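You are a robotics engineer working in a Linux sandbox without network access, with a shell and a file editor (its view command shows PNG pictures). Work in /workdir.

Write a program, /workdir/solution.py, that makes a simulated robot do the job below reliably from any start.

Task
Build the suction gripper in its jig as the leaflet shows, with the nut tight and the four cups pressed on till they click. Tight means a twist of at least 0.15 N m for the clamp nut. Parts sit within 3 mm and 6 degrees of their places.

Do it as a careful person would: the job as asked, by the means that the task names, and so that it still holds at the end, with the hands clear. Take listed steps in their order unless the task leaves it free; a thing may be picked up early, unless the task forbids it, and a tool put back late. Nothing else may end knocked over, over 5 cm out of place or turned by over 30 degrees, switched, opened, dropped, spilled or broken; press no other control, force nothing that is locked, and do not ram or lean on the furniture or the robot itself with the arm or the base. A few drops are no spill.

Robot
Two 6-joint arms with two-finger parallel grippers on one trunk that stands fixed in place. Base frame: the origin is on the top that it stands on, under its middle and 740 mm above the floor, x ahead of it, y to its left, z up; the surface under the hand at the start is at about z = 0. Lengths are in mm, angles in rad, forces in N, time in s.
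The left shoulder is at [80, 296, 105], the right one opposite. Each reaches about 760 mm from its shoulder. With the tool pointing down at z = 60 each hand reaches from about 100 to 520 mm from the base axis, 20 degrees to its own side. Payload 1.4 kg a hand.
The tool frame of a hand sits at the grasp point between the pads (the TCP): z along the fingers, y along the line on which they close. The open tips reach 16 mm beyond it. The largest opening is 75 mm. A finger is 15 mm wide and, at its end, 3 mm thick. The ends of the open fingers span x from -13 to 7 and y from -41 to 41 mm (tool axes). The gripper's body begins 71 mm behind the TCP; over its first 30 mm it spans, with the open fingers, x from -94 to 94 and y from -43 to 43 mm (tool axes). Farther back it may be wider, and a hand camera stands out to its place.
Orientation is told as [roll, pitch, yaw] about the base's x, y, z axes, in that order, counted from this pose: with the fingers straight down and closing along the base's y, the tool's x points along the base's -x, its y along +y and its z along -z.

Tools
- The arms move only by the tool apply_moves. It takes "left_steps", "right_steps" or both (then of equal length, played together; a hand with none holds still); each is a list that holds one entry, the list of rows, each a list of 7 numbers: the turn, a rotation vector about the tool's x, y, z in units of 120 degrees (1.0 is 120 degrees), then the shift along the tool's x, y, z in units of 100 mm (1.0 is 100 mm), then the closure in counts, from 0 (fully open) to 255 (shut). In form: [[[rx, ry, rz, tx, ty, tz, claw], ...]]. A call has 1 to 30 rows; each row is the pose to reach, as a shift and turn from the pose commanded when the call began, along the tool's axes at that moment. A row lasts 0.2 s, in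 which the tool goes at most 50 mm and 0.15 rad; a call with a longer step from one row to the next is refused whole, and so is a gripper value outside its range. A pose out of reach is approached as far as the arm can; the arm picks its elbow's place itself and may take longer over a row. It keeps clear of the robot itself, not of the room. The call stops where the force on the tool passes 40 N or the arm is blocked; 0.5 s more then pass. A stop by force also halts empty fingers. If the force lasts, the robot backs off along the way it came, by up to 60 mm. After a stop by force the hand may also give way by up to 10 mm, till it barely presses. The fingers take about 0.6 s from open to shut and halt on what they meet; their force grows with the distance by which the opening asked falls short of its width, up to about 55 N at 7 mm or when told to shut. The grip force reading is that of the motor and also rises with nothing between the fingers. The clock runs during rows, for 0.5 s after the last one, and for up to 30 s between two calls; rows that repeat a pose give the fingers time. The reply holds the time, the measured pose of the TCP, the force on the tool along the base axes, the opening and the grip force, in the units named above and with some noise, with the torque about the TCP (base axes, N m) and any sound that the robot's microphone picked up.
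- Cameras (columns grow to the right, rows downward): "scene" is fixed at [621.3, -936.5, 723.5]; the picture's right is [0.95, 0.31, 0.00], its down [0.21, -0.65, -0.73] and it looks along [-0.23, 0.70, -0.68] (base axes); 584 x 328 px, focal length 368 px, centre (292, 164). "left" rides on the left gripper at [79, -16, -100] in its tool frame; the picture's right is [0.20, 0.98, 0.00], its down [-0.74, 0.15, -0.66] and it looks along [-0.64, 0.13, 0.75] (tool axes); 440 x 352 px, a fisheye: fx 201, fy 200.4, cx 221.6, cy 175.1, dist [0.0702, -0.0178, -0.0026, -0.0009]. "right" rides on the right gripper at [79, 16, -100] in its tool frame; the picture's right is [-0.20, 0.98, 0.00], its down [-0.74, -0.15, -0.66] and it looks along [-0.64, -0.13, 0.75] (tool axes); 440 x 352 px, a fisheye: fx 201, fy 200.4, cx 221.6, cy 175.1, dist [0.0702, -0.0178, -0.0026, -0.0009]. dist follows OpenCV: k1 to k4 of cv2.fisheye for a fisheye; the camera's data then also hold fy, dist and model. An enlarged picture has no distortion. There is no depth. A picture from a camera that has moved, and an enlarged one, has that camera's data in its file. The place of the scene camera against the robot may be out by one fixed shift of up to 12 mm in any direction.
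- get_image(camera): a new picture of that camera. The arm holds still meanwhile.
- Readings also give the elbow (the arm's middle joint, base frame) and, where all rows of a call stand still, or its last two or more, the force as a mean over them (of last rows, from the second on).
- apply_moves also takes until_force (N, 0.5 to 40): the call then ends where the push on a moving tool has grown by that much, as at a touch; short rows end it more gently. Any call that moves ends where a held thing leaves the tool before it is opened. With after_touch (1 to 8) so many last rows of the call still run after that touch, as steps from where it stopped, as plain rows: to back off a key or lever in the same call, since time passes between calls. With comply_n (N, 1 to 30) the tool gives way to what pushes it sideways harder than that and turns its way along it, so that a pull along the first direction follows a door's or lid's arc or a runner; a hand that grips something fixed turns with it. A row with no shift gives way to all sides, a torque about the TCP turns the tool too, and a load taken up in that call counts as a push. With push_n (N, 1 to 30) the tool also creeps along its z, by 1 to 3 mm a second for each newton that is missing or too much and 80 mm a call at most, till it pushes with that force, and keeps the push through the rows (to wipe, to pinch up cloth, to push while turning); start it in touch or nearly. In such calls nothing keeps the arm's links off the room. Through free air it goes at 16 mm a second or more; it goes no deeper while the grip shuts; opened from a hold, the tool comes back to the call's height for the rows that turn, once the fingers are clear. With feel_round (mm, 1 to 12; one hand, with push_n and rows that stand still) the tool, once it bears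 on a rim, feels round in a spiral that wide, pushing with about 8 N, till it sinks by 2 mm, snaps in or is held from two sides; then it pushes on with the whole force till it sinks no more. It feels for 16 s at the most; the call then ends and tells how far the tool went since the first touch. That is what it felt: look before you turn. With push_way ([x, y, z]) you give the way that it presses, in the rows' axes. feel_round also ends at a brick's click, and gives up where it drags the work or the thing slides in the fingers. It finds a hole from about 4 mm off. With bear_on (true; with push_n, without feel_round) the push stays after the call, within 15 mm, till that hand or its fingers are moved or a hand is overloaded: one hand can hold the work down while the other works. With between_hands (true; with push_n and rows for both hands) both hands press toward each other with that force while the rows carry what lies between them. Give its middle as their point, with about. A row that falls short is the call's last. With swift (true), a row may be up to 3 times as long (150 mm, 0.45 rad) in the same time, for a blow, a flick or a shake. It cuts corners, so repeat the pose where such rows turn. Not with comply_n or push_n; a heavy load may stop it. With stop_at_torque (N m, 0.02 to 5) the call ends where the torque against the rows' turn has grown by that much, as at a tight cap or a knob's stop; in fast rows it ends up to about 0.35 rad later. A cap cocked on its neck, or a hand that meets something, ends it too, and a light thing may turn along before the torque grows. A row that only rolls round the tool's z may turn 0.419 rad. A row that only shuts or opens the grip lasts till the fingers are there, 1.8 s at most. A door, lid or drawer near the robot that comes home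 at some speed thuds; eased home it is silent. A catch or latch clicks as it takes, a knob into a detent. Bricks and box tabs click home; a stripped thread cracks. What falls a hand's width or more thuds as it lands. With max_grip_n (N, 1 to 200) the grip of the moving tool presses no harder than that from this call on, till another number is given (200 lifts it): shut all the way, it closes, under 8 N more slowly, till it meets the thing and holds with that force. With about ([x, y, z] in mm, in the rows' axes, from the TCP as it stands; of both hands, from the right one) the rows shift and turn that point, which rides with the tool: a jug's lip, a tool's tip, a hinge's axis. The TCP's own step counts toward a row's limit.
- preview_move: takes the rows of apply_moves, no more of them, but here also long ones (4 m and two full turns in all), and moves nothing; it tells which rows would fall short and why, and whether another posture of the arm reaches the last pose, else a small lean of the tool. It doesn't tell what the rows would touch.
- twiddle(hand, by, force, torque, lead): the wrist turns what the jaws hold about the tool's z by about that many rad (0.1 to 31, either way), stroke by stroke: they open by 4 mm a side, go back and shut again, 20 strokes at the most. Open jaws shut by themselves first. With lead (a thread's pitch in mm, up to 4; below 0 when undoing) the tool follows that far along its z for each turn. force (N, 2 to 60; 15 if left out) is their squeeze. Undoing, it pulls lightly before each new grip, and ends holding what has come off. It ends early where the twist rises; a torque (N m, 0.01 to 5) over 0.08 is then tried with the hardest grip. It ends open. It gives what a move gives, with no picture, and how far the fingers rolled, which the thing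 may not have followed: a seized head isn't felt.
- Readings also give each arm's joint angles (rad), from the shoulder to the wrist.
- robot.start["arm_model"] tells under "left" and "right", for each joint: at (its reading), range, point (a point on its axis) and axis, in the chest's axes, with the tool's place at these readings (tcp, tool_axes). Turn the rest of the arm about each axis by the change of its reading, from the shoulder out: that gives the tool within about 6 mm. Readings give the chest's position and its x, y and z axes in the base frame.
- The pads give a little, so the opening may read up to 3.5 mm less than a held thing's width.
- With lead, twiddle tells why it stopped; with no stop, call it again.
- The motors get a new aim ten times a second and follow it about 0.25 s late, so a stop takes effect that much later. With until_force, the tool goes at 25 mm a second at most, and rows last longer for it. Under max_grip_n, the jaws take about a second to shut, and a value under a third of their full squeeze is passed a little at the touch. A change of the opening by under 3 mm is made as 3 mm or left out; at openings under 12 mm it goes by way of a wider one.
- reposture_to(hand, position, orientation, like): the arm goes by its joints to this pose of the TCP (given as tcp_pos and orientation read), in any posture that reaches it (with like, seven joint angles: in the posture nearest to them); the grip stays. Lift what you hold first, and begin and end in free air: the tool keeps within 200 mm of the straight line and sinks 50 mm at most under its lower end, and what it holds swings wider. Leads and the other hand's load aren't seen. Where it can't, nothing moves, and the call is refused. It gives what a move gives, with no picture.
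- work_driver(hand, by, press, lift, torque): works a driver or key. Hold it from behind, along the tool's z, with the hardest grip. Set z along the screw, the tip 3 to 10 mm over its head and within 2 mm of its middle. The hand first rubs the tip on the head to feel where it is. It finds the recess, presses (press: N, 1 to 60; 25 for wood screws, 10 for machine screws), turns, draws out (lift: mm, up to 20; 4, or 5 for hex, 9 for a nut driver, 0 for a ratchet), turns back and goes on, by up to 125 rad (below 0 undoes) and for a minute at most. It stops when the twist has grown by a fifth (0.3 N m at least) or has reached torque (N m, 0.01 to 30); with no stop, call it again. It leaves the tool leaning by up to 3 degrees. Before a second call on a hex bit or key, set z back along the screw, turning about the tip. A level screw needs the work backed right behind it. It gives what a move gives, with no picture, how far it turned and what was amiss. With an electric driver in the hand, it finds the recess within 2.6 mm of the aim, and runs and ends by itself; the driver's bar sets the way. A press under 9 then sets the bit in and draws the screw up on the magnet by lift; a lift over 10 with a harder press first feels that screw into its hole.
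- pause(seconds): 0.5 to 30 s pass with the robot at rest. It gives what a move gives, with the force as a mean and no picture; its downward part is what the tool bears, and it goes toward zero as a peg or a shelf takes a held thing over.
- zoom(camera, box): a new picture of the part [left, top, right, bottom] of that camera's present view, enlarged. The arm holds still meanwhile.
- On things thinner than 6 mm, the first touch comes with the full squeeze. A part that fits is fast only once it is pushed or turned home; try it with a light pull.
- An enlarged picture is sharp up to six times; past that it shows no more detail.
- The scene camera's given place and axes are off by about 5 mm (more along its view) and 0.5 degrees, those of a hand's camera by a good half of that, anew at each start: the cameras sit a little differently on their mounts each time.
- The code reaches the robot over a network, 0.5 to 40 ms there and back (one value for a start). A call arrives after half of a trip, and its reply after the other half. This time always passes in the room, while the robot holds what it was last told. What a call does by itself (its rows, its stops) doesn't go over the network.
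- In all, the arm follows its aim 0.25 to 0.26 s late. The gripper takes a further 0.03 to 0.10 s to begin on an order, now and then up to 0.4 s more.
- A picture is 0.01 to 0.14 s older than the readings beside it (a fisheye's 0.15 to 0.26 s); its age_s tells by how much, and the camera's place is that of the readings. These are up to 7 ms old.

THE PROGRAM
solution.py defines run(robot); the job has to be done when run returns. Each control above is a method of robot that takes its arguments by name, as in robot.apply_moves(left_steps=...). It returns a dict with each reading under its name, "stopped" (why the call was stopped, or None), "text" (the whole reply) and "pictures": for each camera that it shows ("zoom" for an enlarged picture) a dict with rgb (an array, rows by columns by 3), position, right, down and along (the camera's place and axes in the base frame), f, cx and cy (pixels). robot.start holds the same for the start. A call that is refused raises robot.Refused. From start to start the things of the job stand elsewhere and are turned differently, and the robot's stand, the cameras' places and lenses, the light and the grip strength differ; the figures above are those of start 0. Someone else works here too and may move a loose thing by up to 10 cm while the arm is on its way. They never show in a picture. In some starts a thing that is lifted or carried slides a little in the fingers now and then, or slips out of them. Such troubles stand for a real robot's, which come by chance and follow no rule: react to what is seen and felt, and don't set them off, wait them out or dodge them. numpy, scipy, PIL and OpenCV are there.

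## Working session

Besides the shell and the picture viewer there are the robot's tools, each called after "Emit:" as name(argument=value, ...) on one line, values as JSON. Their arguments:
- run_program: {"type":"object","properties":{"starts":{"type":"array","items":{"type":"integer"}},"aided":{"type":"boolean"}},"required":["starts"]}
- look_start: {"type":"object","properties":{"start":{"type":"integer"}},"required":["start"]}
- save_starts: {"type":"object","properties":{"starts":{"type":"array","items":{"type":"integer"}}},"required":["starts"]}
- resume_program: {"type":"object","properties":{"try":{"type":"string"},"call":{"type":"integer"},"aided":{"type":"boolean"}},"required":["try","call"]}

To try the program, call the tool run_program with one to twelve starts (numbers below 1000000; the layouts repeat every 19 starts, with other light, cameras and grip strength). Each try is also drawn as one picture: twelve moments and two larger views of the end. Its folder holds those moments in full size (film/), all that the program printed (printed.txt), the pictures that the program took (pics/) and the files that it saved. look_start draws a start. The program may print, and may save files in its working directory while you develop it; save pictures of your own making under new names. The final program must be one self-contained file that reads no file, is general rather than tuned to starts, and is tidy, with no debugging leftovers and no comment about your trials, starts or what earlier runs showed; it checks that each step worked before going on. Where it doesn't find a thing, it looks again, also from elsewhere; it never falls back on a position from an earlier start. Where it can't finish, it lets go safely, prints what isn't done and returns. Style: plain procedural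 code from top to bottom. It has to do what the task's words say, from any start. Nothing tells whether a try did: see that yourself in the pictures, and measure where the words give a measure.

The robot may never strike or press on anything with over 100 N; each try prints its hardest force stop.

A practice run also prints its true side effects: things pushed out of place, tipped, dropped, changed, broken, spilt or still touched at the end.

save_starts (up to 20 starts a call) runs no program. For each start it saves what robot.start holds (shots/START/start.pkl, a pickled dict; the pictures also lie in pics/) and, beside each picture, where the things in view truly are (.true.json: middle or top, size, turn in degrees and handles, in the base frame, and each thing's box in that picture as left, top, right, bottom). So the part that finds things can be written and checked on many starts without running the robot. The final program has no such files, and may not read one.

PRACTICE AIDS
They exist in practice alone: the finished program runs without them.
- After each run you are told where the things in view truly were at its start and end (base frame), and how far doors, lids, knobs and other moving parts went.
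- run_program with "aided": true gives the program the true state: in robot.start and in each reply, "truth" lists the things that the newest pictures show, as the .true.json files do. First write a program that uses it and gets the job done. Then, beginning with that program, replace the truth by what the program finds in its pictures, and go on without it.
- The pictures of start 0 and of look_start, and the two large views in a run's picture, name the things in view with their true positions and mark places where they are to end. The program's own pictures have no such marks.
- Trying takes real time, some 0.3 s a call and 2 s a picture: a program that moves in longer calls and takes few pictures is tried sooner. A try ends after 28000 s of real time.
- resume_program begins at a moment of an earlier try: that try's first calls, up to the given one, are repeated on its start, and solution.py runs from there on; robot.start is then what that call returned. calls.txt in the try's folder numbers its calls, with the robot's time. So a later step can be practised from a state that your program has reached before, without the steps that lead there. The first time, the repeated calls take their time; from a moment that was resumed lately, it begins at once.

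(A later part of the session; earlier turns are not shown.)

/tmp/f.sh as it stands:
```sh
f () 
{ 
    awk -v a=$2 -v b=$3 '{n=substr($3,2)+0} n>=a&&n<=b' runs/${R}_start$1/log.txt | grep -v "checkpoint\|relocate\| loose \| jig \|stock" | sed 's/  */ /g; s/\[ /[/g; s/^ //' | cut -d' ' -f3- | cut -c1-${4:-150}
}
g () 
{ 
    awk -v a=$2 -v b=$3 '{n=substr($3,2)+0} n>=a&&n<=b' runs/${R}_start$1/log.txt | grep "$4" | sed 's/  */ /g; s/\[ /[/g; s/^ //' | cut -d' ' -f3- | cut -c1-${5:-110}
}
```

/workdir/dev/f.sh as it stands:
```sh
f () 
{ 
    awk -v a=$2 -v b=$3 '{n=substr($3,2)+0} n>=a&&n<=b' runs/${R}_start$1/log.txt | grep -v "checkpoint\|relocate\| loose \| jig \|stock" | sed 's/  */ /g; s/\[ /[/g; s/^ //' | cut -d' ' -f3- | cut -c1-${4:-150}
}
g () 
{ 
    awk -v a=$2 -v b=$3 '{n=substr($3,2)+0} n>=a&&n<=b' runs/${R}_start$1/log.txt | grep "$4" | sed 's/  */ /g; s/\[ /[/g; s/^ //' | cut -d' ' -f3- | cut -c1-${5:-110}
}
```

```bash
cd /workdir && cat src/70_handle* src/80_job*
```

```text
# ------------------------------------------------------------ handling parts

ASIDE = [(0, 0)] + [(r * np.cos(2.4 * k), r * np.sin(2.4 * k)) for k, r in enumerate(np.linspace(1.1, 2, 4))]
THREAD = 7.5  # how far the nut has to be screwed down


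def middle_of(thing):
    return moved(thing["pose"], KINDS[thing["kind"]]["middle"])


def seen_at(thing, T):
    """Notes a loose part's pose, keeping its own axes as nearly as they were."""
    resting = on_table(thing["kind"], nearest_twin(thing["kind"], T, thing["pose"]))
    thing["pose"] = shift(0, 0, np.clip(T[2, 3] - resting[2, 3], -3, 3)) @ resting


def relocate(hand, picture, thing, reach, farthest):
    """Fits a loose part within reach (mm) of where it was last seen, or else seeks it farther round. Returns whether it shows."""
    kind, hiding = thing["kind"], bodies(hand, but=[thing])
    standing, share, T = refit(picture, kind, on_table(kind, thing["pose"]), hiding, reach)
    log("   relocate", kind, round(float(standing), 2), round(float(share), 2), T[:3, 3] - thing["pose"][:3, 3], round(wrap(yaw_of(T) - yaw_of(thing["pose"])), 3), round(picture["f"]))  # dev
    if reach > 20 or share < 0.6: show(kind, picture, [(KINDS[kind]["shape"], T)], hiding)  # dev
    there = share > 0.55 or (kind == "spring" and standing > 0.3 and scale_at(picture, T[:3, 3]) < 1)
    found = [T] if there else spot(hand, picture, kind, middle_of(thing)[:2], farthest, 1, [thing])
    if not there: log("   lost", kind, [T[:2, 3] - thing["pose"][:2, 3] for T in found])  # dev
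    if found:
        seen_at(thing, found[0])
        thing["strayed"] |= not there
    return bool(found)


def relocate_leaflet(hand, picture):
    """Corrects the leaflet's place, if enough of it shows."""
    leaflet = things("leaflet")[0]
    px = scale_at(picture, leaflet["pose"][:3, 3])
    T, share, count, _ = fit_pose([picture], KINDS["leaflet"]["shape"], leaflet["pose"], [3, 5, 0.5, 0.002, 0.002, 0.005],
                                  bodies(hand, but=[leaflet]), np.geomspace(np.clip(20 * px, 6, 25), 3, 5))
    if share > 0.7 and count > 30:
        log("   leaflet", round(float(share), 2), count, milli(inv(leaflet["pose"]) @ T))  # dev
        leaflet["pose"] = on_table("leaflet", T)


def review(hand, target):
    """Checks the part under the hand and those round it, which may have been moved. Returns whether it was found."""
    picture = peek(hand, middle_of(target), 140)
    relocate_leaflet(hand, picture)
    for thing in sorted(things(state="loose"), key=lambda thing: norm(middle_of(thing) - middle_of(target))):
        marks = pixels(picture, corners_of(thing["kind"], thing["pose"]))
        shown = sampled(open_view(picture, bodies(hand, but=[thing])), marks).mean() > 0.6
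        if thing is target or (shown and norm(middle_of(thing) - middle_of(target)) < 130):
            if not relocate(hand, picture, thing, 18, 125) and thing is target:
                return False
    return True


def measure(hand, thing):
    """Takes a close-up of a loose part; returns whether it shows.

    Its size in the picture tells how far off it is, and so how high over the table the arm truly is.
    """
    arm, kind = S[hand], thing["kind"]
    picture, hiding = peek(hand, corners_of(kind, thing["pose"]), 16), bodies(hand, but=[thing])
    if thing["strayed"] and "falls" in KINDS[kind]:
        _, share, T = refit_fallen(picture, kind, thing["pose"], hiding)
        seen_at(thing, T if share > 0.6 else thing["pose"])
    if not relocate(hand, picture, thing, 21, 30):
        return False
    thing["strayed"] = False
    T, share, _ = fine_fit(picture, kind, thing["pose"], hiding)
    log("   measure", kind, round(float(share), 2), T[:3, 3] - thing["pose"][:3, 3], "z", round(T[2, 3], 2), round(np.degrees(lean_of(T))))  # dev
    show("measure " + kind, picture, [(KINDS[kind]["shape"], T)], bodies(hand, but=[thing]))  # dev
    if share > 0.6:
        seen = inv(picture["pose"]) @ T
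        if "rough" not in KINDS[kind] and lean_of(T) < 0.1:
            arm["levels"].append([*arm["q"], *seen[:3, 3]])
            learn_errors(hand)
        seen_at(thing, tool_at(hand) @ arm["lens"] @ seen)
    return True


def holding(hand):
    arm = S[hand]
    about = arm["load"] and GRIPS[arm["load"]["kind"]]
    return bool(about) and -5 - about.get("give", 0) < arm["gap"] + 1.5 - about["width"] < 5


def set_gap(hand, gap, squeeze=200):
    """Opens or shuts the fingers; a soft squeeze takes its time."""
    for _ in range(6):
        before = S[hand]["gap"]
        send(hand, [S[hand]["q"]] * (2 if squeeze == 200 else 5), gap, max_grip_n=squeeze)
        if squeeze == 200 or abs(S[hand]["gap"] - before) < 0.5:
            break


def rise(hand, height):
    return glide(hand, above(hand, tool_at(hand), height, S[hand]["gap"]))


def still_fits(hand, thing, grasp, gap, planned):
    """Whether the tool can go on to a grasp that was planned for another pose of the part."""
    T = on_table(thing["kind"], thing["pose"]) @ grasp
    change = vector(inv(planned) @ T)
    return norm(change[:3]) < 25 and norm(change[3:]) < 0.3 and effort(hand, T, gap, surroundings(hand, [thing])) < np.inf


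def approach(hand, thing, grasp, gap):
    """Holds the hand over a loose part and measures that, from high up and again from just over it.

    Returns whether the tool can go to grasp, in the part's axes.
    """
    T, S["handled"] = thing["pose"] @ grasp, True
    high = 108 - T[2, 3]
    low = corners_of(thing["kind"], thing["pose"])[:, 2].max() + 10 - clearance(T[None], gripper_balls(hand, gap), [])[1][0]
    if not go_to(hand, angles_for(hand, above(hand, T, high, gap)), gap):
        return False
    if not (review(hand, thing) and measure(hand, thing)):
        forget(thing)
        return False
    if not still_fits(hand, thing, grasp, gap, T):
        return False
    T = thing["pose"] @ grasp
    glide(hand, above(hand, T, high, gap))
    if low < high - 15 and len(thing["failures"]) < 3:
        glide(hand, above(hand, T, low, gap))
        if not (measure(hand, thing) and still_fits(hand, thing, grasp, gap, T)):
            log("SECOND LOOK FAILED", thing["kind"])  # dev
            rise(hand, high - low)
            return False
        log("   second", thing["pose"] @ grasp[:, 3] - T[:, 3])  # dev
        if norm(thing["pose"] @ grasp[:, 3] - T[:, 3]) > 4:
            glide(hand, above(hand, thing["pose"] @ grasp, low, gap))
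    return True


def grab(hand, thing, grasp):
    """Comes down on a part, shuts the fingers and lifts it. Returns whether it is held."""
    arm, kind, T = S[hand], thing["kind"], thing["pose"] @ grasp
    glide(hand, above(hand, T, 10, wide_gap(kind)))
    if settle(hand, T, 3, 1.2, PAD[None], rounds=4) > 5:
        log("NOT THERE")  # dev
        rise(hand, 80)
        return False
    sink_to(hand, T[2, 3])
    seen = inv(tool_at(hand)) @ thing["pose"]  # dev
    set_gap(hand, 0, GRIPS[kind].get("squeeze", 200))
    arm["load"], thing["state"] = thing, "held"
    arm["grip"] = arm["taken"] = squared(kind, inv(tool_at(hand)) @ thing["pose"])
    log("   closed", arm["gap"], milli(seen @ grasp), milli(arm["grip"] @ grasp))  # dev
    if holding(hand):
        rise(hand, 40)
    if not holding(hand):
        log("   NOT HELD", arm["gap"])  # dev
        arm["load"], thing["state"] = None, "loose"
        set_gap(hand, wide_gap(kind))
        rise(hand, 60)
    return holding(hand)


def handiness(hand, thing, poses):
    """How well a part can be got at in each pose, which is best at a middling reach and far from other things; and its room there."""
    middles = (poses @ [*KINDS[thing["kind"]]["middle"], 1])[:, :3]
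    room = np.minimum(clearance(poses, load_balls(thing["kind"], np.eye(4)), all_hulls([thing]), 50.0)[0], table_room(middles) + 50)
    return 1.5 * room - np.abs(norm(middles[:, :2] - S[hand]["base"][:2]) - 330), room


def dragged(hand, thing, tool, way):
    """Moves the tool along a way, with the part at its tips, for as long as all stays clear and that helps.

    Returns how much handier the part then lies, the tool's poses, and the part's last pose.
    """
    tools, poses = np.array([shift(4 * k * way) @ tool for k in range(29)]), [thing["pose"]]
    for tip in (tools[:-1] @ [*TIP, 1])[:, :3]:
        lever = (tip - moved(poses[-1], KINDS[thing["kind"]]["middle"])) * [1, 1, 0]
        poses.append(shift(tip + 4 * way) @ turn(2, np.cross(lever, way)[2] / (0.4 * lever @ lever + 50)) @ shift(-tip) @ poses[-1])
    q, (merit, room) = angles_for(hand, tools), handiness(hand, thing, np.array(poses))
    rooms = np.array([clearance(tools, gripper_balls(hand, 0), surroundings(hand, [thing]), 9.0)[0],
                      np.minimum(own_room(hand, np.nan_to_num(q), 0), 4), np.minimum(room, 5)])
    clear = np.all(rooms > rooms[:, :1] - 1, axis=0) & in_range(q)
    last = merit[:max(np.argmin([*clear, False]), 1)].argmax()
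    return merit[last] - merit[0], tools[:last + 1], poses[last]


def rakings(hand, thing, holes):
    """The likeliest of many random ways to move a part with the shut fingertips: by one of its holes, or with none, from behind.

    Returns the cost, the tool's pose and the direction of each.
    """
    dice, T, middle, count = S["dice"], on_table(thing["kind"], thing["pose"]), middle_of(thing) * [1, 1, 0], 8000
    ways, tilt, roll = turn(2, dice.uniform(0, 2 * np.pi, count))[:, :3, 0], 1.13 * dice.random(count) ** 0.5, dice.uniform(-1.7, 1.7, count)
    heading = np.arctan2(*(middle - S[hand]["base"])[1::-1]) + dice.normal(0, 1, count) * np.maximum(1.2 - tilt, 0.12)
    tools = turn(2, heading) @ turn(1, -tilt) @ DOWN @ turn(2, roll)
    if holes:
        tips, awkward = moved(T, dice.choice(holes, count)), np.abs(roll) + 4 * (tilt < 0.6)  # upright tips may wedge in a hole
    else:
        behind = dice.uniform(-4, 25, count)
        tips = middle + [0, 0, 4] - ways * (behind + ((middle - corners_of(thing["kind"], T)) @ ways.T).max(0))[:, None]
        awkward = 2 + 3 * np.abs(np.sum(tools[:, :3, 0] * ways, 1)) + behind / 15
    tools[:, :3, 3] = tips - tools[:, :3, :3] @ TIP
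    cost = effort(hand, tools, 0, surroundings(hand, [thing] if holes else [])) + tilt + awkward
    able = np.flatnonzero(cost < np.inf)
    promise = handiness(hand, thing, np.array([shift(50 * way) for way in ways[able]]).reshape(-1, 4, 4) @ T)[0]
    return [(cost[k], tools[k], ways[k]) for k in able[np.argsort(cost[able] - promise / 10)[:60]]]


def rake(thing):
    """Draws a part that can't be gripped where it lies to a better place. Returns whether there was a way."""
    hand, T = min(HANDS, key=lambda hand: norm(middle_of(thing)[:2] - S[hand]["base"][:2])), on_table(thing["kind"], thing["pose"])
    holes = [] if lean_of(T) else GRIPS[thing["kind"]].get("holes", [])
    choices = rakings(hand, thing, []) + (rakings(hand, thing, holes) if holes else [])
    gains = [dragged(hand, thing, tool, way)[0] for _, tool, way in choices]
    best = min((k for k, gain in enumerate(gains) if gain > 12), key=lambda k: choices[k][0] - gains[k] / 15, default=None)
    if best is None:
        return False
    grasp, way = inv(T) @ choices[best][1], choices[best][2]
    log("rake", thing["kind"], "cost", round(choices[best][0], 1), "gain", round(gains[best]), "tip", moved(choices[best][1], TIP) - middle_of(thing), "way", way, "tilt", round(np.degrees(np.pi - lean_of(choices[best][1]))))  # dev
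    if approach(hand, thing, grasp, 0):
        _, path, pose = dragged(hand, thing, thing["pose"] @ grasp, way)
        glide(hand, above(hand, path[0], 14, 0))
        if len(path) > 1 and settle(hand, shift(-way) @ path[0], 5, 1.2, TIP[None], rounds=4) < 4:
            sink_to(hand, path[0, 2, 3])
            follow(hand, np.vstack([S[hand]["q"], angles_for(hand, path[1:])]), lead=bearing(hand, TIP, [0, 0, -2]))
            log("   raked", moved(tool_at(hand), TIP) - moved(path[0], TIP), S[hand]["force"])  # dev
            thing.update(pose=pose, strayed=True)
        rise(hand, 90)
        if not review(hand, thing):
            forget(thing)
    return True


def squared(kind, grip):
    """A part's pose in the tool's axes after the pads have centred it and turned it square to themselves."""
    own = moved(inv(grip), PAD)
    closing = grip[1, :3] * [1, 1, 0]
    if len(GRIPS[kind]["headings"]) == 2:
        closing = np.round(closing)
    closing = unit(closing)
    pivot = moved(grip, own - closing * (own @ closing))
    R = motion([0, 0, 0, *np.cross(grip[:3, :3] @ closing, [0, 1, 0])])
    return shift(pivot * [1, 0, 1]) @ R @ shift(-pivot) @ grip


def let_go(hand, state, pose):
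    """Opens the fingers and lifts them clear of the part, which is now at pose."""
    arm, thing = S[hand], S[hand]["load"]
    set_gap(hand, narrow_gap(thing["kind"]))
    arm["load"] = None
    thing.update(state=state, pose=pose)
    rise(hand, max(corners_of(thing["kind"], pose)[:, 2].max() + 32 - tool_at(hand)[2, 3], 25))
    reset_aim(hand)


def put(hand, place):
    """Sets the held part down on the table."""
    arm, kind = S[hand], S[hand]["load"]["kind"]
    places = twins(kind, place)
    cost = effort(hand, shift(0, 0, 3) @ places @ inv(arm["grip"]), wide_gap(kind), surroundings(hand))
    place = places[cost.argmin()]
    if cost.min() == np.inf or not go_to(hand, angles_for(hand, above(hand, place @ inv(arm["grip"]), 60, arm["gap"]))) or not holding(hand):
        return False
    check_grip(hand, peek(hand, corners_of(kind, tool_at(hand) @ arm["grip"]), 25))
    T = place @ inv(arm["grip"])
    glide(hand, above(hand, T, 4, arm["gap"]))
    glide(hand, shift(0, 0, -2) @ T, step=3)
    log("   put", milli(inv(T @ arm["grip"]) @ tool_at(hand) @ arm["grip"]))  # dev
    let_go(hand, "loose", on_table(kind, tool_at(hand) @ arm["grip"]))
    return True


def built_shape():
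    jig = S["jig"]["pose"]
    return KINDS["jig"]["shape"] + [part for thing in things(state="built") if thing["kind"] != "spring"
                                    for part in placed(KINDS[thing["kind"]]["shape"], inv(jig) @ thing["pose"])]


def check_grip(hand, picture):
    """Measures how the held part sits in the fingers.

    Unless the picture clearly shows that it has slid or turned, it still sits nearly as it was taken.
    """
    arm, kind, tool = S[hand], S[hand]["load"]["kind"], tool_at(hand)
    if arm["gap"] < GRIPS[kind]["width"] - 5:  # it is squeezed out of shape
        return
    hiding, known, shape = bodies(hand, but=[arm["load"]]), tool @ arm["taken"], KINDS[kind]["shape"]
    pad, play = shift(moved(tool, PAD)) @ turn(2, np.arctan2(-tool[0, 1], tool[1, 1])), np.array(GRIPS[kind]["play"])
    depths = np.arange(3, corners_of(kind, known)[:, 2].max() - moved(tool, TIP)[2], 3)
    turns = [pad @ turn(axis, k * play[3 + axis]) @ inv(pad) for axis in np.flatnonzero(play[3:] > 0.05) for k in (1, -1, 2, -2)]
    coarse = fit_pose([picture], shape, known, play, hiding, narrowing(picture, kind, known, 4), pad)[0]
    slid, merit = known, 0.0
    for start in [tool @ arm["grip"], coarse, *np.array([shift(0, 0, -depth) for depth in (*depths, -3, -6)] + turns) @ known]:
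        if merit < 0.7:
            fit = fit_pose([picture], shape, start, play, hiding, [], pad, finish=narrowing(picture, kind, known, 2.5))
            slid, merit = fit[:2] if fit[1] > merit + 0.1 else (slid, merit)
    T, share, _, _ = fit_pose([picture], shape, known, [0.25, 0.15, 0.25, 0.002, 0.003, 0.003], hiding, [], pad,
                              0.5 * vector(inv(pad) @ slid @ inv(known) @ pad), finish=narrowing(picture, kind, known, 1.3))
    log("   loose", round(float(merit), 2), milli(inv(pad) @ slid @ inv(known) @ pad))  # dev
    S["loose"] = merit, share, milli(inv(pad) @ slid @ inv(known) @ pad)  # dev
    if merit > max(share + 0.15, 0.5):
        log("SLID", kind, round(float(share), 2), round(float(merit), 2), milli(inv(pad) @ slid @ inv(known) @ pad))  # dev
        T, share, arm["taken"] = slid, merit, inv(tool) @ nearest_twin(kind, slid, known)
    log("   in hand", round(float(share), 2), milli(inv(pad) @ T @ inv(known) @ pad), round(picture["f"]))  # dev
    if share > 0.5:
        arm["grip"] = inv(tool) @ nearest_twin(kind, T, known)


def seat_in(hand, picture, seat):
    """Measures the jig, with what is built in it, in a picture. Returns the seat as this arm now sees it."""
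    jig, px = S["jig"]["pose"], scale_at(picture, seat[:3, 3])
    hiding = bodies(hand, but=[S["jig"], *[thing for thing in things(state="built") if thing["kind"] != "spring"]])
    seen, share, count, doubt = fit_pose([picture], built_shape(), jig, [2, 2, 0.7, 0.003, 0.003, 0.006], hiding,
                                         [max(3 * px, 5), max(1.5 * px, 4)], shift(seat[:3, 3]), finish=[max(px, 3), 2.5])
    log("   jig", round(float(share), 2), count, milli(inv(shift(seat[:3, 3])) @ seen @ inv(jig) @ shift(seat[:3, 3])), np.sqrt(np.diag(doubt))[:3])  # dev
    S["seen"] = seen  # dev
    return seen @ inv(jig) @ seat if share > 0.4 and count > 15 else seat


def aim_at(hand, seat):
    """Measures the held part and the jig in one picture. Returns the seat as this arm now sees it."""
    arm, kind = S[hand], S[hand]["load"]["kind"]
    picture = peek(hand, np.vstack([corners_of(kind, tool_at(hand) @ arm["grip"]), moved(seat, GRIPS[kind]["keys"])]), 14)
    check_grip(hand, picture)
    seen = seat_in(hand, picture, seat)
    show("aim " + kind, picture, [(built_shape(), S["seen"]), (KINDS[kind]["shape"], tool_at(hand) @ arm["grip"])], [(fingers(arm["gap"]), tool_at(hand))])  # dev
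    return seen


def inspect(hand, thing):
    """Looks at a part that has been let go in its seat. Returns how far it stands over that; None if it doesn't show there."""
    kind, seat = thing["kind"], thing["pose"]
    for margin in (25, 50, 80):
        picture = peek(hand, corners_of(kind, seat), margin)
        seen, hiding, best = seat_in(hand, picture, seat), bodies(hand, but=[thing]), (None, 0.0)
        for height in [0, -2, *np.arange(3, GRIPS[kind]["entry"] + 1, 3)]:
            if best[1] < 0.7:
                fit = fit_pose([picture], KINDS[kind]["shape"], shift(0, 0, height) @ seen, [1, 1, 2, 0.01, 0.01, 0.02], hiding, [],
                               finish=narrowing(picture, kind, seen, 2.5))
                best = fit[:2] if fit[1] > best[1] + 0.15 else best
        if best[1] > 0: log("   inspect", kind, round(float(best[1]), 2), milli(inv(seen) @ best[0]))  # dev
        show("inspect " + kind, picture, [(KINDS[kind]["shape"], best[0] if best[1] else seen)], hiding)  # dev
        if best[1] > 0.5 and ((inv(seen) @ best[0])[2, 3] < 3 or margin == 80):
            return (inv(seen) @ best[0])[2, 3]
        rise(hand, 15)
    return None


def over(hand, seat):
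    """Where the held part is, in the axes of its seat."""
    return inv(seat) @ tool_at(hand) @ S[hand]["grip"]


def line_up(hand, seat, aside):
    """Holds the part just over its seat, so that sinking brings it to the mouth.

    Returns the seat as the arm sees it; None if the part is gone or can't be brought there.
    """
    arm, about = S[hand], GRIPS[S[hand]["load"]["kind"]]
    for look in range(4):
        if not holding(hand):
            return None
        seen = aim_at(hand, seat)
        meeting, keys = shift(*aside, about["entry"] - 0.5) @ seen @ inv(arm["grip"]), moved(arm["grip"], about["keys"])
        log("   miss", round(miss_of(hand, meeting, keys), 2))  # dev
        if look == 3 or (look and miss_of(hand, meeting, keys) < 0.5 + 0.2 * look):
            break
        if look == 0:
            glide(hand, shift(0, 0, 12) @ meeting, step=8)
        settle(hand, meeting, 7, 0.5, keys)
    log("   hover", milli(over(hand, seen)), arm["force"])  # dev
    return seen if miss_of(hand, meeting, keys) < 2.5 else None


def work_down(hand, seen, height):
    """Lets the part down to a height over its seat, shaking it where it catches. Returns whether it got there."""
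    sides = [1.3, 2.0, 2.6]
    while holding(hand) and norm(over(hand, seen)[:2, 3]) < 6:
        before = over(hand, seen)[2, 3]
        if before <= height or not sides:
            return before <= height
        wiggle(hand, S[hand]["grip"][:3, 3], 2.5, sides[0], 150)
        log("   wiggled", milli(over(hand, seen)), S[hand]["force"])  # dev
        if over(hand, seen)[2, 3] > before - 1:
            sides.pop(0)
    return False


def lower_in(hand, seen):
    """Lowers a part that is lined up. Returns whether it is home, or for the nut, on its thread."""
    arm, kind = S[hand], S[hand]["load"]["kind"]
    entry = GRIPS[kind]["entry"]
    sink(hand, over(hand, seen)[2, 3] - entry + 6)
    log("   sunk", milli(over(hand, seen)), arm["force"])  # dev
    if kind == "nut":
        wiggle(hand, arm["grip"][:3, 3], 2.5, 1.3, 150)
        log("   wiggled", milli(over(hand, seen)), arm["force"])  # dev
        return abs(over(hand, seen)[2, 3] - THREAD) < 2.5 and norm(over(hand, seen)[:2, 3]) < 4
    if not work_down(hand, seen, entry - 4):
        return False
    glide(hand, shift(0, 0, -3) @ seen @ inv(arm["grip"]), step=4)
    log("   down", milli(over(hand, seen)), arm["force"])  # dev
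    return work_down(hand, seen, 3.5 if kind == "cup" else 2)


def insert(hand, seat):
    """Puts the held part into its seat. Returns the seat as the arm sees it, if the part is home."""
    arm, kind = S[hand], S[hand]["load"]["kind"]
    entry = GRIPS[kind]["entry"]
    cost = seating_effort(arm["load"], shift(0, 0, 3) @ twins(kind, seat) @ inv(arm["grip"]))
    seat = twins(kind, seat)[cost.argmin()]
    if cost.min() == np.inf or not go_to(hand, angles_for(hand, above(hand, shift(0, 0, entry) @ seat @ inv(arm["grip"]), 30, arm["gap"]))):
        return None
    for aside in ASIDE:
        seen = line_up(hand, seat, aside)
        if seen is None or lower_in(hand, seen):
            return seen
        log("RETRY", kind)  # dev
        glide(hand, shift(0, 0, entry + 15 - over(hand, seen)[2, 3]) @ tool_at(hand), step=8)
    return None


# ------------------------------------------------------------------ the job

def seats():
    """Each part's place in the jig, in the leaflet's order; of two like places, the farther one comes first."""
    jig, base = S["front"], S[S["main"]]["base"]
    posts = sorted(SEATS, key=lambda xy: -norm(moved(jig, [*xy, 0]) - base))
    order = [("hub", 0, 0, FLOOR), *[("stem", x, y, FLOOR) for x, y in posts], ("long arm", 0, 0, 32.5), ("short arm", 0, 0, 32.5),
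             ("ejector", 0, 0, 48.5), ("nut", 0, 0, 70.5), *[("spring", x, y, 48.5) for x, y in posts], *[("cup", x, y, 72.5) for x, y in posts]]
    return [(kind, jig @ shift(x, y, z)) for kind, x, y, z in order]


def fit_in(hand, seat):
    """Seats the held part, makes it fast if it needs that, and lets go. Returns whether it sits there."""
    arm, thing, since = S[hand], S[hand]["load"], len(S["heard"])
    kind, seen = thing["kind"], insert(hand, seat)
    if seen is None or (kind == "nut" and not tighten(hand, seen)) or (kind == "cup" and not press_home(hand, since)):
        return False
    seat = nearest_twin(kind, seat, seen)
    grasp = inv(seat) @ tool_at(hand)
    let_go(hand, "built", seat)
    height = inspect(hand, thing)
    if height is None or height > 3: log("INSPECT FAILED", height)  # dev
    if height is None:
        forget(thing)
    elif height > 3 and kind not in ("nut", "cup"):
        thing["pose"] = shift(0, 0, height) @ seat
        grab(hand, thing, grasp)
    return height is not None and height <= 3


def unload(hand):
    """Frees a hand after a step that failed: it sets its part down, or strikes it off if that has been dropped."""
    arm, thing = S[hand], S[hand]["load"]
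    log("UNLOAD", thing["kind"], arm["gap"])  # dev
    checkpoint("unload")  # dev
    rise(hand, max(110 - tool_at(hand)[2, 3], GRIPS[thing["kind"]]["entry"] + 15))
    for place in resting_places(thing, 12, rest_of(thing["kind"], thing["pose"]))[0]:
        if not holding(hand) or put(hand, place):
            break
    if arm["load"] and not holding(hand):
        thing["pose"], arm["load"] = tool_at(hand), None
        forget(thing)
        set_gap(hand, 75)


def first_step(parts, seat):
    """The first of these parts for which there is a plan, and its first step."""
    return next(((thing, step) for thing in parts for step in [plan(thing, seat)] if step), (None, None))


def neighbours(part):
    """The loose parts that may hem in a part, the nearest first."""
    gaps = [(min(distances(corners_of(thing["kind"], thing["pose"]), one).min() for one in hulls_of(part)), thing)
            for thing in things(state="loose") if thing is not part and thing["kind"] in GRIPS]
    return [thing for gap, thing in sorted(gaps, key=lambda pair: pair[0]) if gap < 80]


def bring(kind, seat):
    """Brings one part to its seat. Returns whether it is there."""
    for _ in range(14):
        if not things(kind, "loose"):
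            search([kind])
        loose = sorted(things(kind, "loose"), key=lambda thing: norm(thing["pose"][:2, 3] - S[S["main"]]["base"][:2]))
        thing, step = first_step(loose, seat)
        if step is None and loose and plan(loose[0], seat, neighbours(loose[0])):
            thing, step = first_step(neighbours(loose[0]), None)
        if step is None and any(rake(thing) for thing in loose):
            continue
        if step is None:
            return False
        hand, grasp, place = step
        if not (approach(hand, thing, grasp, wide_gap(kind)) and grab(hand, thing, grasp)):
            thing["failures"].append(hand)
            continue
        checkpoint("held " + kind)  # dev
        if place is not None:
            put(hand, place)
        elif fit_in(hand, seat):
            return True
        if S[hand]["load"]:
            unload(hand)
        if thing["state"] == "built":
            break
    return False


def build():
    """Brings all parts to their seats. Returns what is left undone, if anything."""
    order = seats()
    for step, (kind, seat) in enumerate(order):
        if step < len(things(state="built")): continue  # dev
        checkpoint("before %d %s" % (step, kind))  # dev
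        if not bring(kind, seat):
            return "these parts are not in place: " + ", ".join(kind for kind, _ in order[step:])


def withdraw():
    """Sets down whatever is still held, and parks both arms clear of the work."""
    for hand in sorted(HANDS, key=lambda hand: hand != S["working"]):
        if S[hand]["load"]:
            unload(hand)
        if not S[hand]["load"] and norm(S[hand]["q"] - S[hand]["rest"]) > 0.2:
            travel(hand, S[hand]["rest"], 75)


def run(robot):
    robot = Counted(robot)  # dev
    begin(robot)
    try:
        undone = survey() or build()
    except robot.Refused as refusal:
        undone = "the robot refused a move: %s" % refusal
    checkpoint("end")  # dev
    with contextlib.suppress(robot.Refused):
        withdraw()
    print("Not done: " + undone if undone else "The gripper is built.")
```

```bash
cd /workdir && source dev/f.sh; R=045; tail -n 130 runs/045_start244/log.txt | grep -v "relocate\| loose \| jig \|stock" | sed 's/  */ /g; s/\[ /[/g; s/^ //' | cut -c1-170
```

```text
1036 1188 #619 measure spring 0.78 [0.35 -0.06 -0.37] z -0.37 0
1036 1188 #619 second [-0.42 0.74 -0.07 0. ]
1038 1192 #621 settle [0.5] [-1.33 3.47 0.56 -0.41 5.65 3.85]
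1040 1195 #623 closed 14.4 [0.28 0.09 0.91 -0.83 2.08 -1.15] [0.17 -0. 0.96 -0.29 1.9 -1.35]
1041 1196 #624 checkpoint held spring
1046 1200 #626 in hand 0.72 [0.07 -0.01 0.07 -0.02 -0.01 0. ] 652
1046 1200 #626 miss 7.12
1054 1210 #630 settle [1.3, 1.3, 0.2] [-1.6 3.29 -1.56 0.26 5.42 3.83]
1055 1210 #631 in hand 0.69 [0.04 0.01 0.05 -0. 0.08 0. ] 774
1056 1210 #631 miss 0.65
1056 1210 #631 hover [-0.26 0.52 38.43 -12.25 6.86 -1.64] [-2.8 -0.2 -1.2]
1058 1213 #632 sunk [0.14 0.57 30.13 -1. -10.21 -0.98] [-2.8 0. -0.6]
1063 1217 #633 wiggled [0.2 1.01 24.21 7.45 -21.02 1.03] [0.8 -0.1 3.1]
1068 1220 #634 down [-0.44 -0.95 -0.97 -5.66 -3.47 4.73] [0.8 -0.1 1. ]
1071 1223 #638 inspect spring 0.94 [-0.31 0.1 -0.89 0.73 0.05 0.96]
1071 1223 #638 checkpoint before 11 spring
1072 1223 #638 plan spring [201.68 124.57] right cost 2.0 tilt 12 to None
1077 1228 #641 measure spring 0.74 [0.05 -0.33 -0.18] z -0.18 0
1081 1233 #645 measure spring 0.84 [0.25 0.11 -0.37] z -0.37 0
1081 1233 #645 second [-0.2 1.61 -0.19 0. ]
1084 1239 #648 settle [0.6] [-2.33 2.26 -0.54 -0.95 6.28 3.22]
1086 1242 #651 closed 14.4 [0. -1.36 0.87 3.64 0.18 1.98] [0.06 0.01 1.06 0.56 0.35 2.62]
1087 1244 #652 checkpoint held spring
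1091 1247 #654 SLID spring 0.61 0.79 [0.01 0.09 2.65 -0.49 1.92 -0. ]
1091 1247 #654 in hand 0.79 [0.01 0.09 2.65 -0.49 1.92 -0. ] 638
1091 1247 #654 miss 4.21
1097 1255 #657 settle [1.5, 0.5] [0.55 4.14 1.1 -0.17 5.88 3.53]
1098 1255 #658 in hand 0.68 [-0.03 -0.01 -0.01 -0.03 0.17 -0. ] 751
1098 1255 #658 miss 1.02
1101 1258 #659 settle [0.2] [0.13 2.74 4.85 -3.4 5.5 2.3 ]
1102 1258 #660 SLID spring 0.68 0.88 [-0.12 -0.31 -2.48 -1.13 -0.03 -0.02]
1102 1258 #660 in hand 0.88 [-0.12 -0.31 -2.48 -1.13 -0.03 -0.02] 740
1102 1258 #660 miss 0.44
1102 1258 #660 hover [-0.16 0.61 37.43 19.36 -9.74 1.26] [-0.4 -0.5 -0.1]
1104 1260 #661 sunk [-0.94 0.15 27.83 -7.63 2.43 2.73] [-2.1 -2.9 -0.9]
1108 1263 #662 down [-0.39 0.8 -0.86 -0.87 1.07 1.98] [2.2 1.3 1. ]
1111 1266 #666 inspect spring 0.83 [-0.09 0.47 0.06 -2.44 0.8 -0.18]
1111 1266 #666 checkpoint before 12 spring
1111 1266 #666 plan spring [261.63 260.13] right cost 4.5 tilt 35 to None
1113 1270 #667 RESYNC None [-3.41 -36.88 73.07 -26.62 -2.19 -9.14]
1137 1271 #669 plan spring [261.63 260.13] left cost 5.6 tilt 0 to [314.17 77.93]
1154 1304 #673 measure spring 0.69 [0.26 -0.13 -0.13] z -0.13 0
1156 1308 #676 measure spring 0.7 [0.67 -0.18 -0.24] z -0.24 0
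1156 1308 #676 second [1.28 -0.22 -0.12 0. ]
1159 1312 #678 settle [0.3] [1.5 -0.36 0.13 0.79 1.81 1.22]
1160 1314 #680 closed 14.4 [0.75 0. 0.98 3.66 5.03 -2.29] [0.77 -0. 0.96 -0.01 5.25 -2.31]
1161 1316 #681 checkpoint held spring
1164 1318 #683 SLID spring 0.56 0.76 [0.05 0.03 -1.72 0.24 -1.3 -0.01]
1164 1318 #683 in hand 0.76 [0.05 0.03 -1.72 0.24 -1.3 -0.01] 670
1167 1322 #685 put [1.64 0.08 -0.28 -3.43 -1.23 -3.76]
1169 1325 #688 plan spring [312.78 77.05] right cost 2.5 tilt 12 to None
1171 1330 #689 HEARD the left forearm leant on something, up to 27 N stops so far: 2 stopped in row 16 (left hand): the arm was blocked; the commanded pose is now the mea
1173 1331 #690 plan spring [312.78 77.05] right cost 3.2 tilt 12 to None
1174 1333 #691 HEARD the left forearm leant on something, up to 31 N stops so far: 3, the hardest at 40 N stopped in row 4 (left hand): the force on the tool passed its l
1175 1334 #692 plan spring [312.78 77.05] right cost 4.4 tilt 12 to None
1176 1336 #693 HEARD the left forearm leant on something, up to 23 N stops so far: 4, the hardest at 40 N stopped in row 3 (left hand): the arm was blocked; the commanded
1177 1337 #694 plan spring [312.78 77.05] right cost 4.9 tilt 12 to None
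1178 1338 #695 HEARD the left forearm leant on something, up to 17 N stops so far: 5, the hardest at 40 N stopped in row 3 (left hand): the arm was blocked; the commanded
1190 1340 #696 plan spring [312.78 77.05] left cost 5.4 tilt 12 to [208.44 52.41]
1198 1354 #699 measure spring 0.68 [0.47 -0.2 -0.1 ] z -0.1 0
1201 1361 #702 settle [0.9] [1.22 1.08 1.24 0.24 5.06 -0.37]
1203 1363 #704 closed 14.4 [-0.28 -0.61 0.08 4.2 -0.81 -3.62] [-0.21 -0.01 0.07 -0.56 -0.77 -2.63]
1204 1364 #705 checkpoint held spring
1207 1367 #707 SLID spring 0.51 0.71 [0.07 -0.04 -0.74 0.12 -1.41 0. ]
1207 1367 #707 in hand 0.71 [0.07 -0.04 -0.74 0.12 -1.41 0. ] 652
1210 1370 #709 put [-0.11 0.1 -0.72 -3.11 -0.9 3.67]
1226 1373 #712 plan spring [208.58 52.36] right cost 5.4 tilt 0 to None
1234 1392 #713 HEARD the left forearm leant on something, up to 7 N stops so far: 5, the hardest at 40 N
1234 1393 #714 HEARD the left forearm leant on something, up to 19 N stops so far: 6, the hardest at 40 N stopped in row 2 (left hand): the arm was blocked; the commanded
1247 1394 #715 plan spring [208.58 52.36] left cost 5.4 tilt 12 to [377.19 26.5 ]
1256 1410 #718 measure spring 0.71 [0.21 -0.18 -0.08] z -0.08 0
1260 1419 #722 settle [3.2, 0.5] [0.63 -4.37 3.57 7.27 11.59 -7.4 ]
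1262 1422 #724 closed 14.4 [0.68 -0.38 0.61 1.08 5.51 -4.56] [0.76 -0.01 0.62 -1.33 7. -6.16]
1263 1423 #725 checkpoint held spring
1265 1426 #727 in hand 0.7 [-0.02 0.03 -0.04 -0. -0.17 -0.01] 650
1268 1429 #729 put [-0.52 3.06 -0.24 2.83 5.94 -2.39]
1281 1432 #732 plan spring [379.29 24.21] right cost 5.0 tilt 12 to None
1288 1449 #734 HEARD the left forearm leant on something, up to 30 N stops so far: 7, the hardest at 40 N stopped in row 3 (left hand): the arm was blocked; the commanded
1300 1450 #735 plan spring [379.29 24.21] left cost 5.4 tilt 12 to [229.57 45.28]
1305 1463 #736 HEARD the left forearm leant on something, up to 18 N stops so far: 8, the hardest at 40 N stopped in row 4 (left hand): the force on the tool passed its l
1316 1464 #737 plan spring [379.29 24.21] left cost 6.1 tilt 12 to [180.1 29.92]
1323 1478 #738 HEARD the left forearm leant on something, up to 6 N stops so far: 8, the hardest at 40 N
1325 1478 #740 measure spring 0.71 [0.16 -0.31 -0.16] z -0.16 0
1332 1494 #747 settle [7.1, 5.1, 2.7, 2.6] [-20. 3.11 -3.84 -2.04 2.77 5.73]
1334 1496 #749 closed 14.4 [2.91 -11.28 -0.28 12.2 -1.52 26.84] [4.37 0.08 -0.55 8.92 -0.61 42.01]
1336 1499 #751 checkpoint held spring
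1340 1503 #754 in hand 0.58 [0.02 -0.01 0.02 -0. -0.05 0.01] 625
1345 1510 #758 put [-6.16 -3.23 -0.22 -3.74 -4.86 31.48]
1359 1513 #761 plan spring [186.38 32.9 ] left cost 6.2 tilt 12 to [232.57 44.8 ]
1368 1527 #764 measure spring 0.62 [0.19 -0.38 -0.07] z -0.07 0
1373 1539 #769 settle [5.8, 2.4, 1.2] [1.82 2.07 -0.36 -2.13 2.86 1.09]
1375 1542 #772 closed 14.4 [0.69 1.43 0.92 0.97 0.75 -2.81] [0.7 -0. 1. -0.14 1.02 -0.67]
1376 1544 #773 checkpoint held spring
1379 1546 #775 in hand 0.58 [-0.02 -0.01 -0.04 0.03 -0.03 0. ] 668
1382 1550 #777 put [0.56 -1.55 -0.43 -3.72 -2.57 -3.27]
1394 1553 #780 plan spring [231.2 45.71] right cost 5.9 tilt 0 to None
1401 1568 #781 HEARD the left forearm leant on something, up to 29 N stops so far: 9, the hardest at 40 N stopped in row 16 (left hand): the arm was blocked; the commande
1401 1569 #782 checkpoint end
1402 1570 #783 HEARD the left forearm leant on something, up to 27 N stops so far: 10, the hardest at 40 N stopped in row 3 (left hand): the arm was blocked; the commande
```

View /workdir/runs/045_start244/film.png

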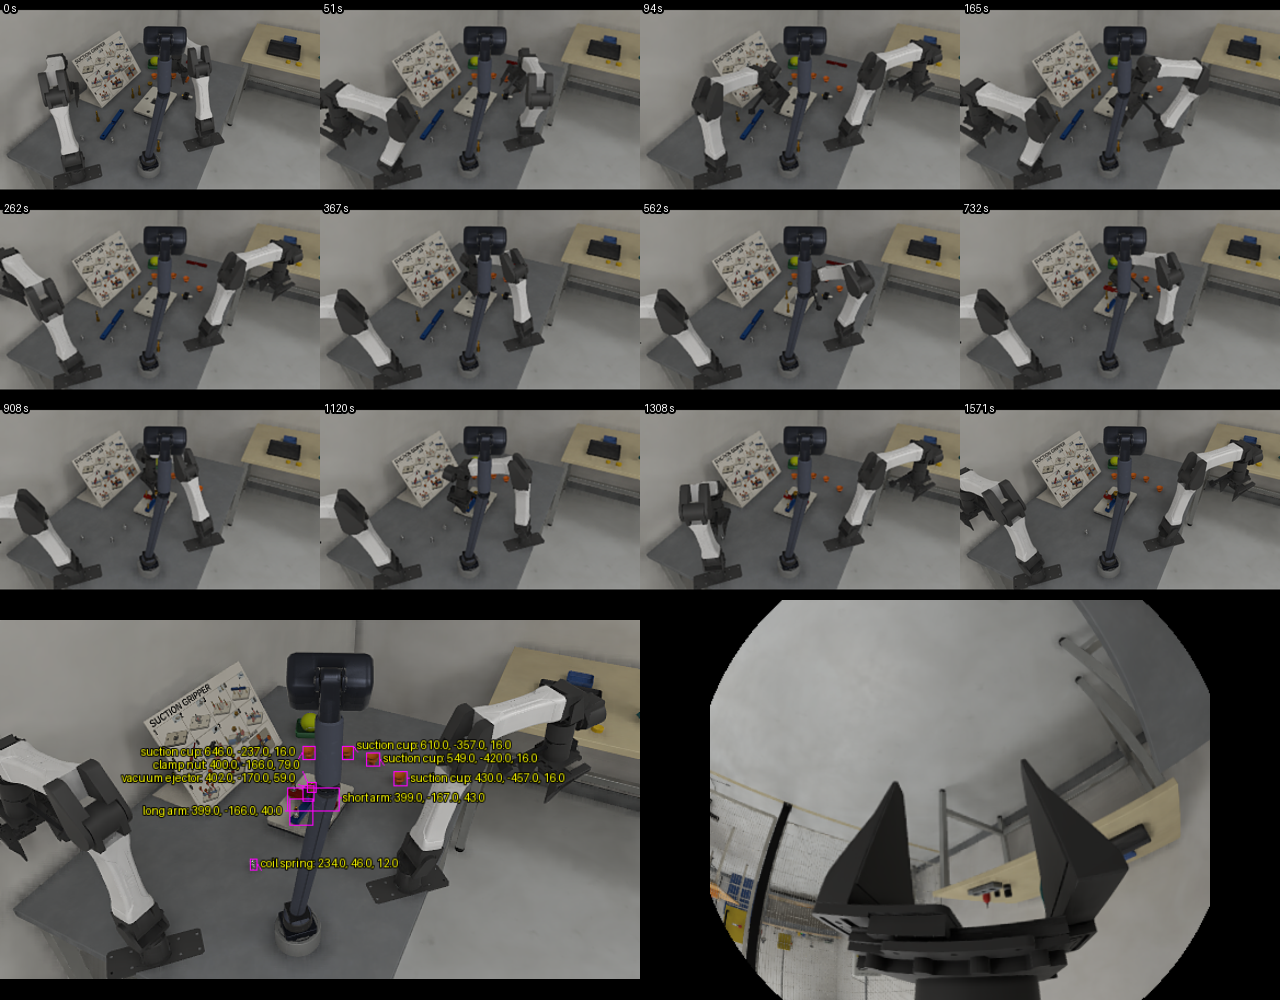

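```bash
cd /workdir && grep -n "HEARD\|wall\|rest\|RESYNC" runs/045_start244/log.txt | cut -c1-260 | head -20; head -40 runs/045_start244/log.txt | cut -c1-160
```

```text
9:  36   31 #38 add wall [805.94 123.14   0.  ] -47.941508973712594
140: 212  261 #151 HEARD the left forearm leant on something, up to 24 N stops so far: 1 stopped in row 14 (left hand): the arm was blocked; the commanded pose is now the measured one
475: 950 1100 #567 HEARD stops so far: 1 stopped in row 10 (right hand): the torque grew by the amount asked; the commanded pose is now the measured one
582:1113 1270 #667 RESYNC None [ -3.41 -36.88  73.07 -26.62  -2.19  -9.14]
598:1171 1330 #689 HEARD the left forearm leant on something, up to 27 N stops so far: 2 stopped in row 16 (left hand): the arm was blocked; the commanded pose is now the measured one
600:1174 1333 #691 HEARD the left forearm leant on something, up to 31 N stops so far: 3, the hardest at 40 N stopped in row 4 (left hand): the force on the tool passed its limit at 40 N (the readings are from after the stop); the commanded pose is now the mea
602:1176 1336 #693 HEARD the left forearm leant on something, up to 23 N stops so far: 4, the hardest at 40 N stopped in row 3 (left hand): the arm was blocked; the commanded pose is now the measured one
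604:1178 1338 #695 HEARD the left forearm leant on something, up to 17 N stops so far: 5, the hardest at 40 N stopped in row 3 (left hand): the arm was blocked; the commanded pose is now the measured one
617:1234 1392 #713 HEARD the left forearm leant on something, up to 7 N stops so far: 5, the hardest at 40 N
618:1234 1393 #714 HEARD the left forearm leant on something, up to 19 N stops so far: 6, the hardest at 40 N stopped in row 2 (left hand): the arm was blocked; the commanded pose is now the measured one
630:1288 1449 #734 HEARD the left forearm leant on something, up to 30 N stops so far: 7, the hardest at 40 N stopped in row 3 (left hand): the arm was blocked; the commanded pose is now the measured one
632:1305 1463 #736 HEARD the left forearm leant on something, up to 18 N stops so far: 8, the hardest at 40 N stopped in row 4 (left hand): the force on the tool passed its limit at 40 N (the readings are from after the stop); the commanded pose is now the mea
634:1323 1478 #738 HEARD the left forearm leant on something, up to 6 N stops so far: 8, the hardest at 40 N
655:1401 1568 #781 HEARD the left forearm leant on something, up to 29 N stops so far: 9, the hardest at 40 N stopped in row 16 (left hand): the arm was blocked; the commanded pose is now the measured one
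657:1402 1570 #783 HEARD the left forearm leant on something, up to 27 N stops so far: 10, the hardest at 40 N stopped in row 3 (left hand): the arm was blocked; the commanded pose is now the measured one
   4    2 #2 add mast [0. 0. 0.] -0.0
  16   10 #17 jig scene [(np.float64(0.37727272727272726), np.float32(0.3245327))]
  26   18 #32 jig scene [(np.float64(0.2916666666666667), np.float32(0.30163488))]
  31   26 #35 jig left []
  35   31 #38 jig right [(np.float64(1.0), np.float32(0.6314931)), (np.float64(0.05217391304347826), np.float32(0.31756935))]
  35   31 #38 add jig [ 410.78 -175.55    0.  ] 132.0584910262874
  36   31 #38 leaflet 0.692804753780365
  36   31 #38 add leaflet [724.27  49.46   0.  ] -46.795593383450964
  36   31 #38 add wall [805.94 123.14   0.  ] -47.941508973712594
  37   31 #38 views 61
  40   36 #41 sight jig right 0.97 238 160 [ 10.51  -0.67   7.51 -28.08   5.64   3.8 ] [0.26 0.34 0.42 4.28 3.43 2.32]
  43   39 #44 sight jig right 0.99 198 168 [  1.86  -0.22  -3.25  13.02 -16.41   0.55] [0.11 0.22 0.35 3.79 3.37 2.15]
  45   41 #47 sight jig right 0.99 190 370 [-2.49  1.72 -0.49  5.48  0.46 -7.19] [0.13 0.08 0.19 4.32 1.9  1.29]
  49   44 #50 sight jig right 1.0 224 258 [-1.99  0.28 -0.19  6.97 -4.4   3.28] [0.1  0.08 0.22 4.73 2.6  1.15]
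  51   48 #52 sight jig right 1.0 257 174 [ 0.56 -0.03  0.53  1.49  5.48 -0.14] [0.08 0.11 0.2  3.45 2.13 1.05]
  54   52 #55 sight jig right 1.0 206 369 [-0.99  1.16 -0.56  2.82  7.03  1.85] [0.13 0.27 0.3  1.76 2.05 1.41]
  57   56 #57 sight jig right 1.0 287 165 [-0.27  0.53  0.35 -7.39 -4.05  1.56] [0.16 0.3  0.27 2.45 2.63 2.08]
  59   59 #59 sight jig right 1.0 291 177 [ 0.57  1.65 -0.23 -1.99 -1.6   5.98] [0.18 0.34 0.27 2.37 2.48 2.25]
  61   61 #61 sight jig right 1.0 290 186 [-0.32  0.58 -0.13 -0.2  -2.93 -3.26] [0.1  0.12 0.18 2.47 2.33 0.97]
  64   65 #63 sight jig right 1.0 144 329 [ 0.79 -0.26  0.03 -0.71  0.91  1.93] [0.12 0.07 0.25 5.66 3.21 1.2 ]
  65   65 #63 lens right [0.92 0.92 0.92 0.92 0.92 0.92 0.89 0.92 0.92] 0.7916666666666666 [ 0.62 -0.98 -4.98  3.16 -2.71  0.64]
  65   65 #63 sight jig right 0.97 238 160 [-0.63  0.12  0.32  3.26  1.02 -3.32] [0.26 0.33 0.43 4.27 3.45 2.3 ]
  65   65 #63 sight jig right 0.99 198 168 [ 1.03 -0.86  0.3  -0.6  -2.35  3.72] [0.11 0.23 0.35 3.8  3.36 2.16]
  65   65 #63 sight jig right 0.99 190 370 [-0.41  0.2  -0.29  2.18 -2.5  -4.92] [0.13 0.08 0.19 4.22 1.88 1.3 ]
  65   65 #63 sight jig right 1.0 225 258 [ 0.3  -0.11 -0.19  1.05 -2.71 -0.5 ] [0.1  0.09 0.21 4.7  2.6  1.15]
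  65   65 #63 sight jig right 1.0 257 174 [-0.14 -0.36 -0.08  1.82  3.51  1.13] [0.08 0.11 0.2  3.45 2.13 1.04]
  65   65 #63 sight jig right 1.0 206 369 [-0.22  0.13  0.02  1.07 -0.19  2.52] [0.13 0.27 0.3  1.76 2.05 1.41]
  65   65 #63 sight jig right 1.0 287 165 [-0.26  0.16  0.32 -1.05 -1.43  0.44] [0.16 0.3  0.27 2.45 2.64 2.07]
  66   65 #63 sight jig right 1.0 291 177 [ 0.37  0.77 -0.   -0.78  0.11  4.94] [0.17 0.34 0.27 2.37 2.48 2.25]
  66   65 #63 sight jig right 1.0 290 186 [-0.28  0.44 -0.04 -0.02 -1.87 -2.89] [0.1  0.12 0.18 2.47 2.33 0.97]
  66   65 #63 sight jig right 1.0 144 329 [ 0.43 -0.1   0.08 -0.07  1.12  1.66] [0.12 0.07 0.25 5.66 3.21 1.2 ]
  66   65 #63 anchor [ 23.54  11.73   0.     0.     0.   -57.02] [ 397.29 -164.9     0.  ]
  66   65 #63 right errors [ -0.13   4.93   2.77   3.63 -23.27 -51.81] [-0.95 -0.    0.05 -2.1  -3.78 -6.8  -0.02  1.6  -1.28  2.37  1.25 -0.98 -3.03] rms 0.746
  66   65 #63 views 199
  75   79 #68 sight jig left 1.0 310 199 [  7.28  -6.53  -2.93  46.78 -34.67  62.33] [0.44 0.22 0.5  4.29 3.14 2.09]
  80   86 #72 sight jig left 1.0 199 231 [-4.6  -0.82  6.46  0.73 13.1  -9.04] [0.17 0.12 0.32 7.09 3.4  1.78]
  83   89 #75 sight jig left 1.0 256 356 [-1.1   0.07  3.23  9.45  4.65  3.19] [0.22 0.08 0.29 3.41 1.88 1.1 ]
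  89   98 #79 sight jig left 1.0 276 380 [-0.49  2.66 -0.82  5.3  -3.54  0.56] [0.16 0.09 0.22 2.43 1.44 1.02]
  92  102 #82 sight jig left 0.99 277 293 [-2.42  1.19 -0.45 -2.29 11.12  0.41] [0.11 0.14 0.23 2.52 2.52 1.16]
  94  105 #84 sight jig left 1.0 318 440 [-0.48  1.8  -0.98  3.65  5.28 -4.62] [0.25 0.17 0.29 1.87 1.52 0.86]
```

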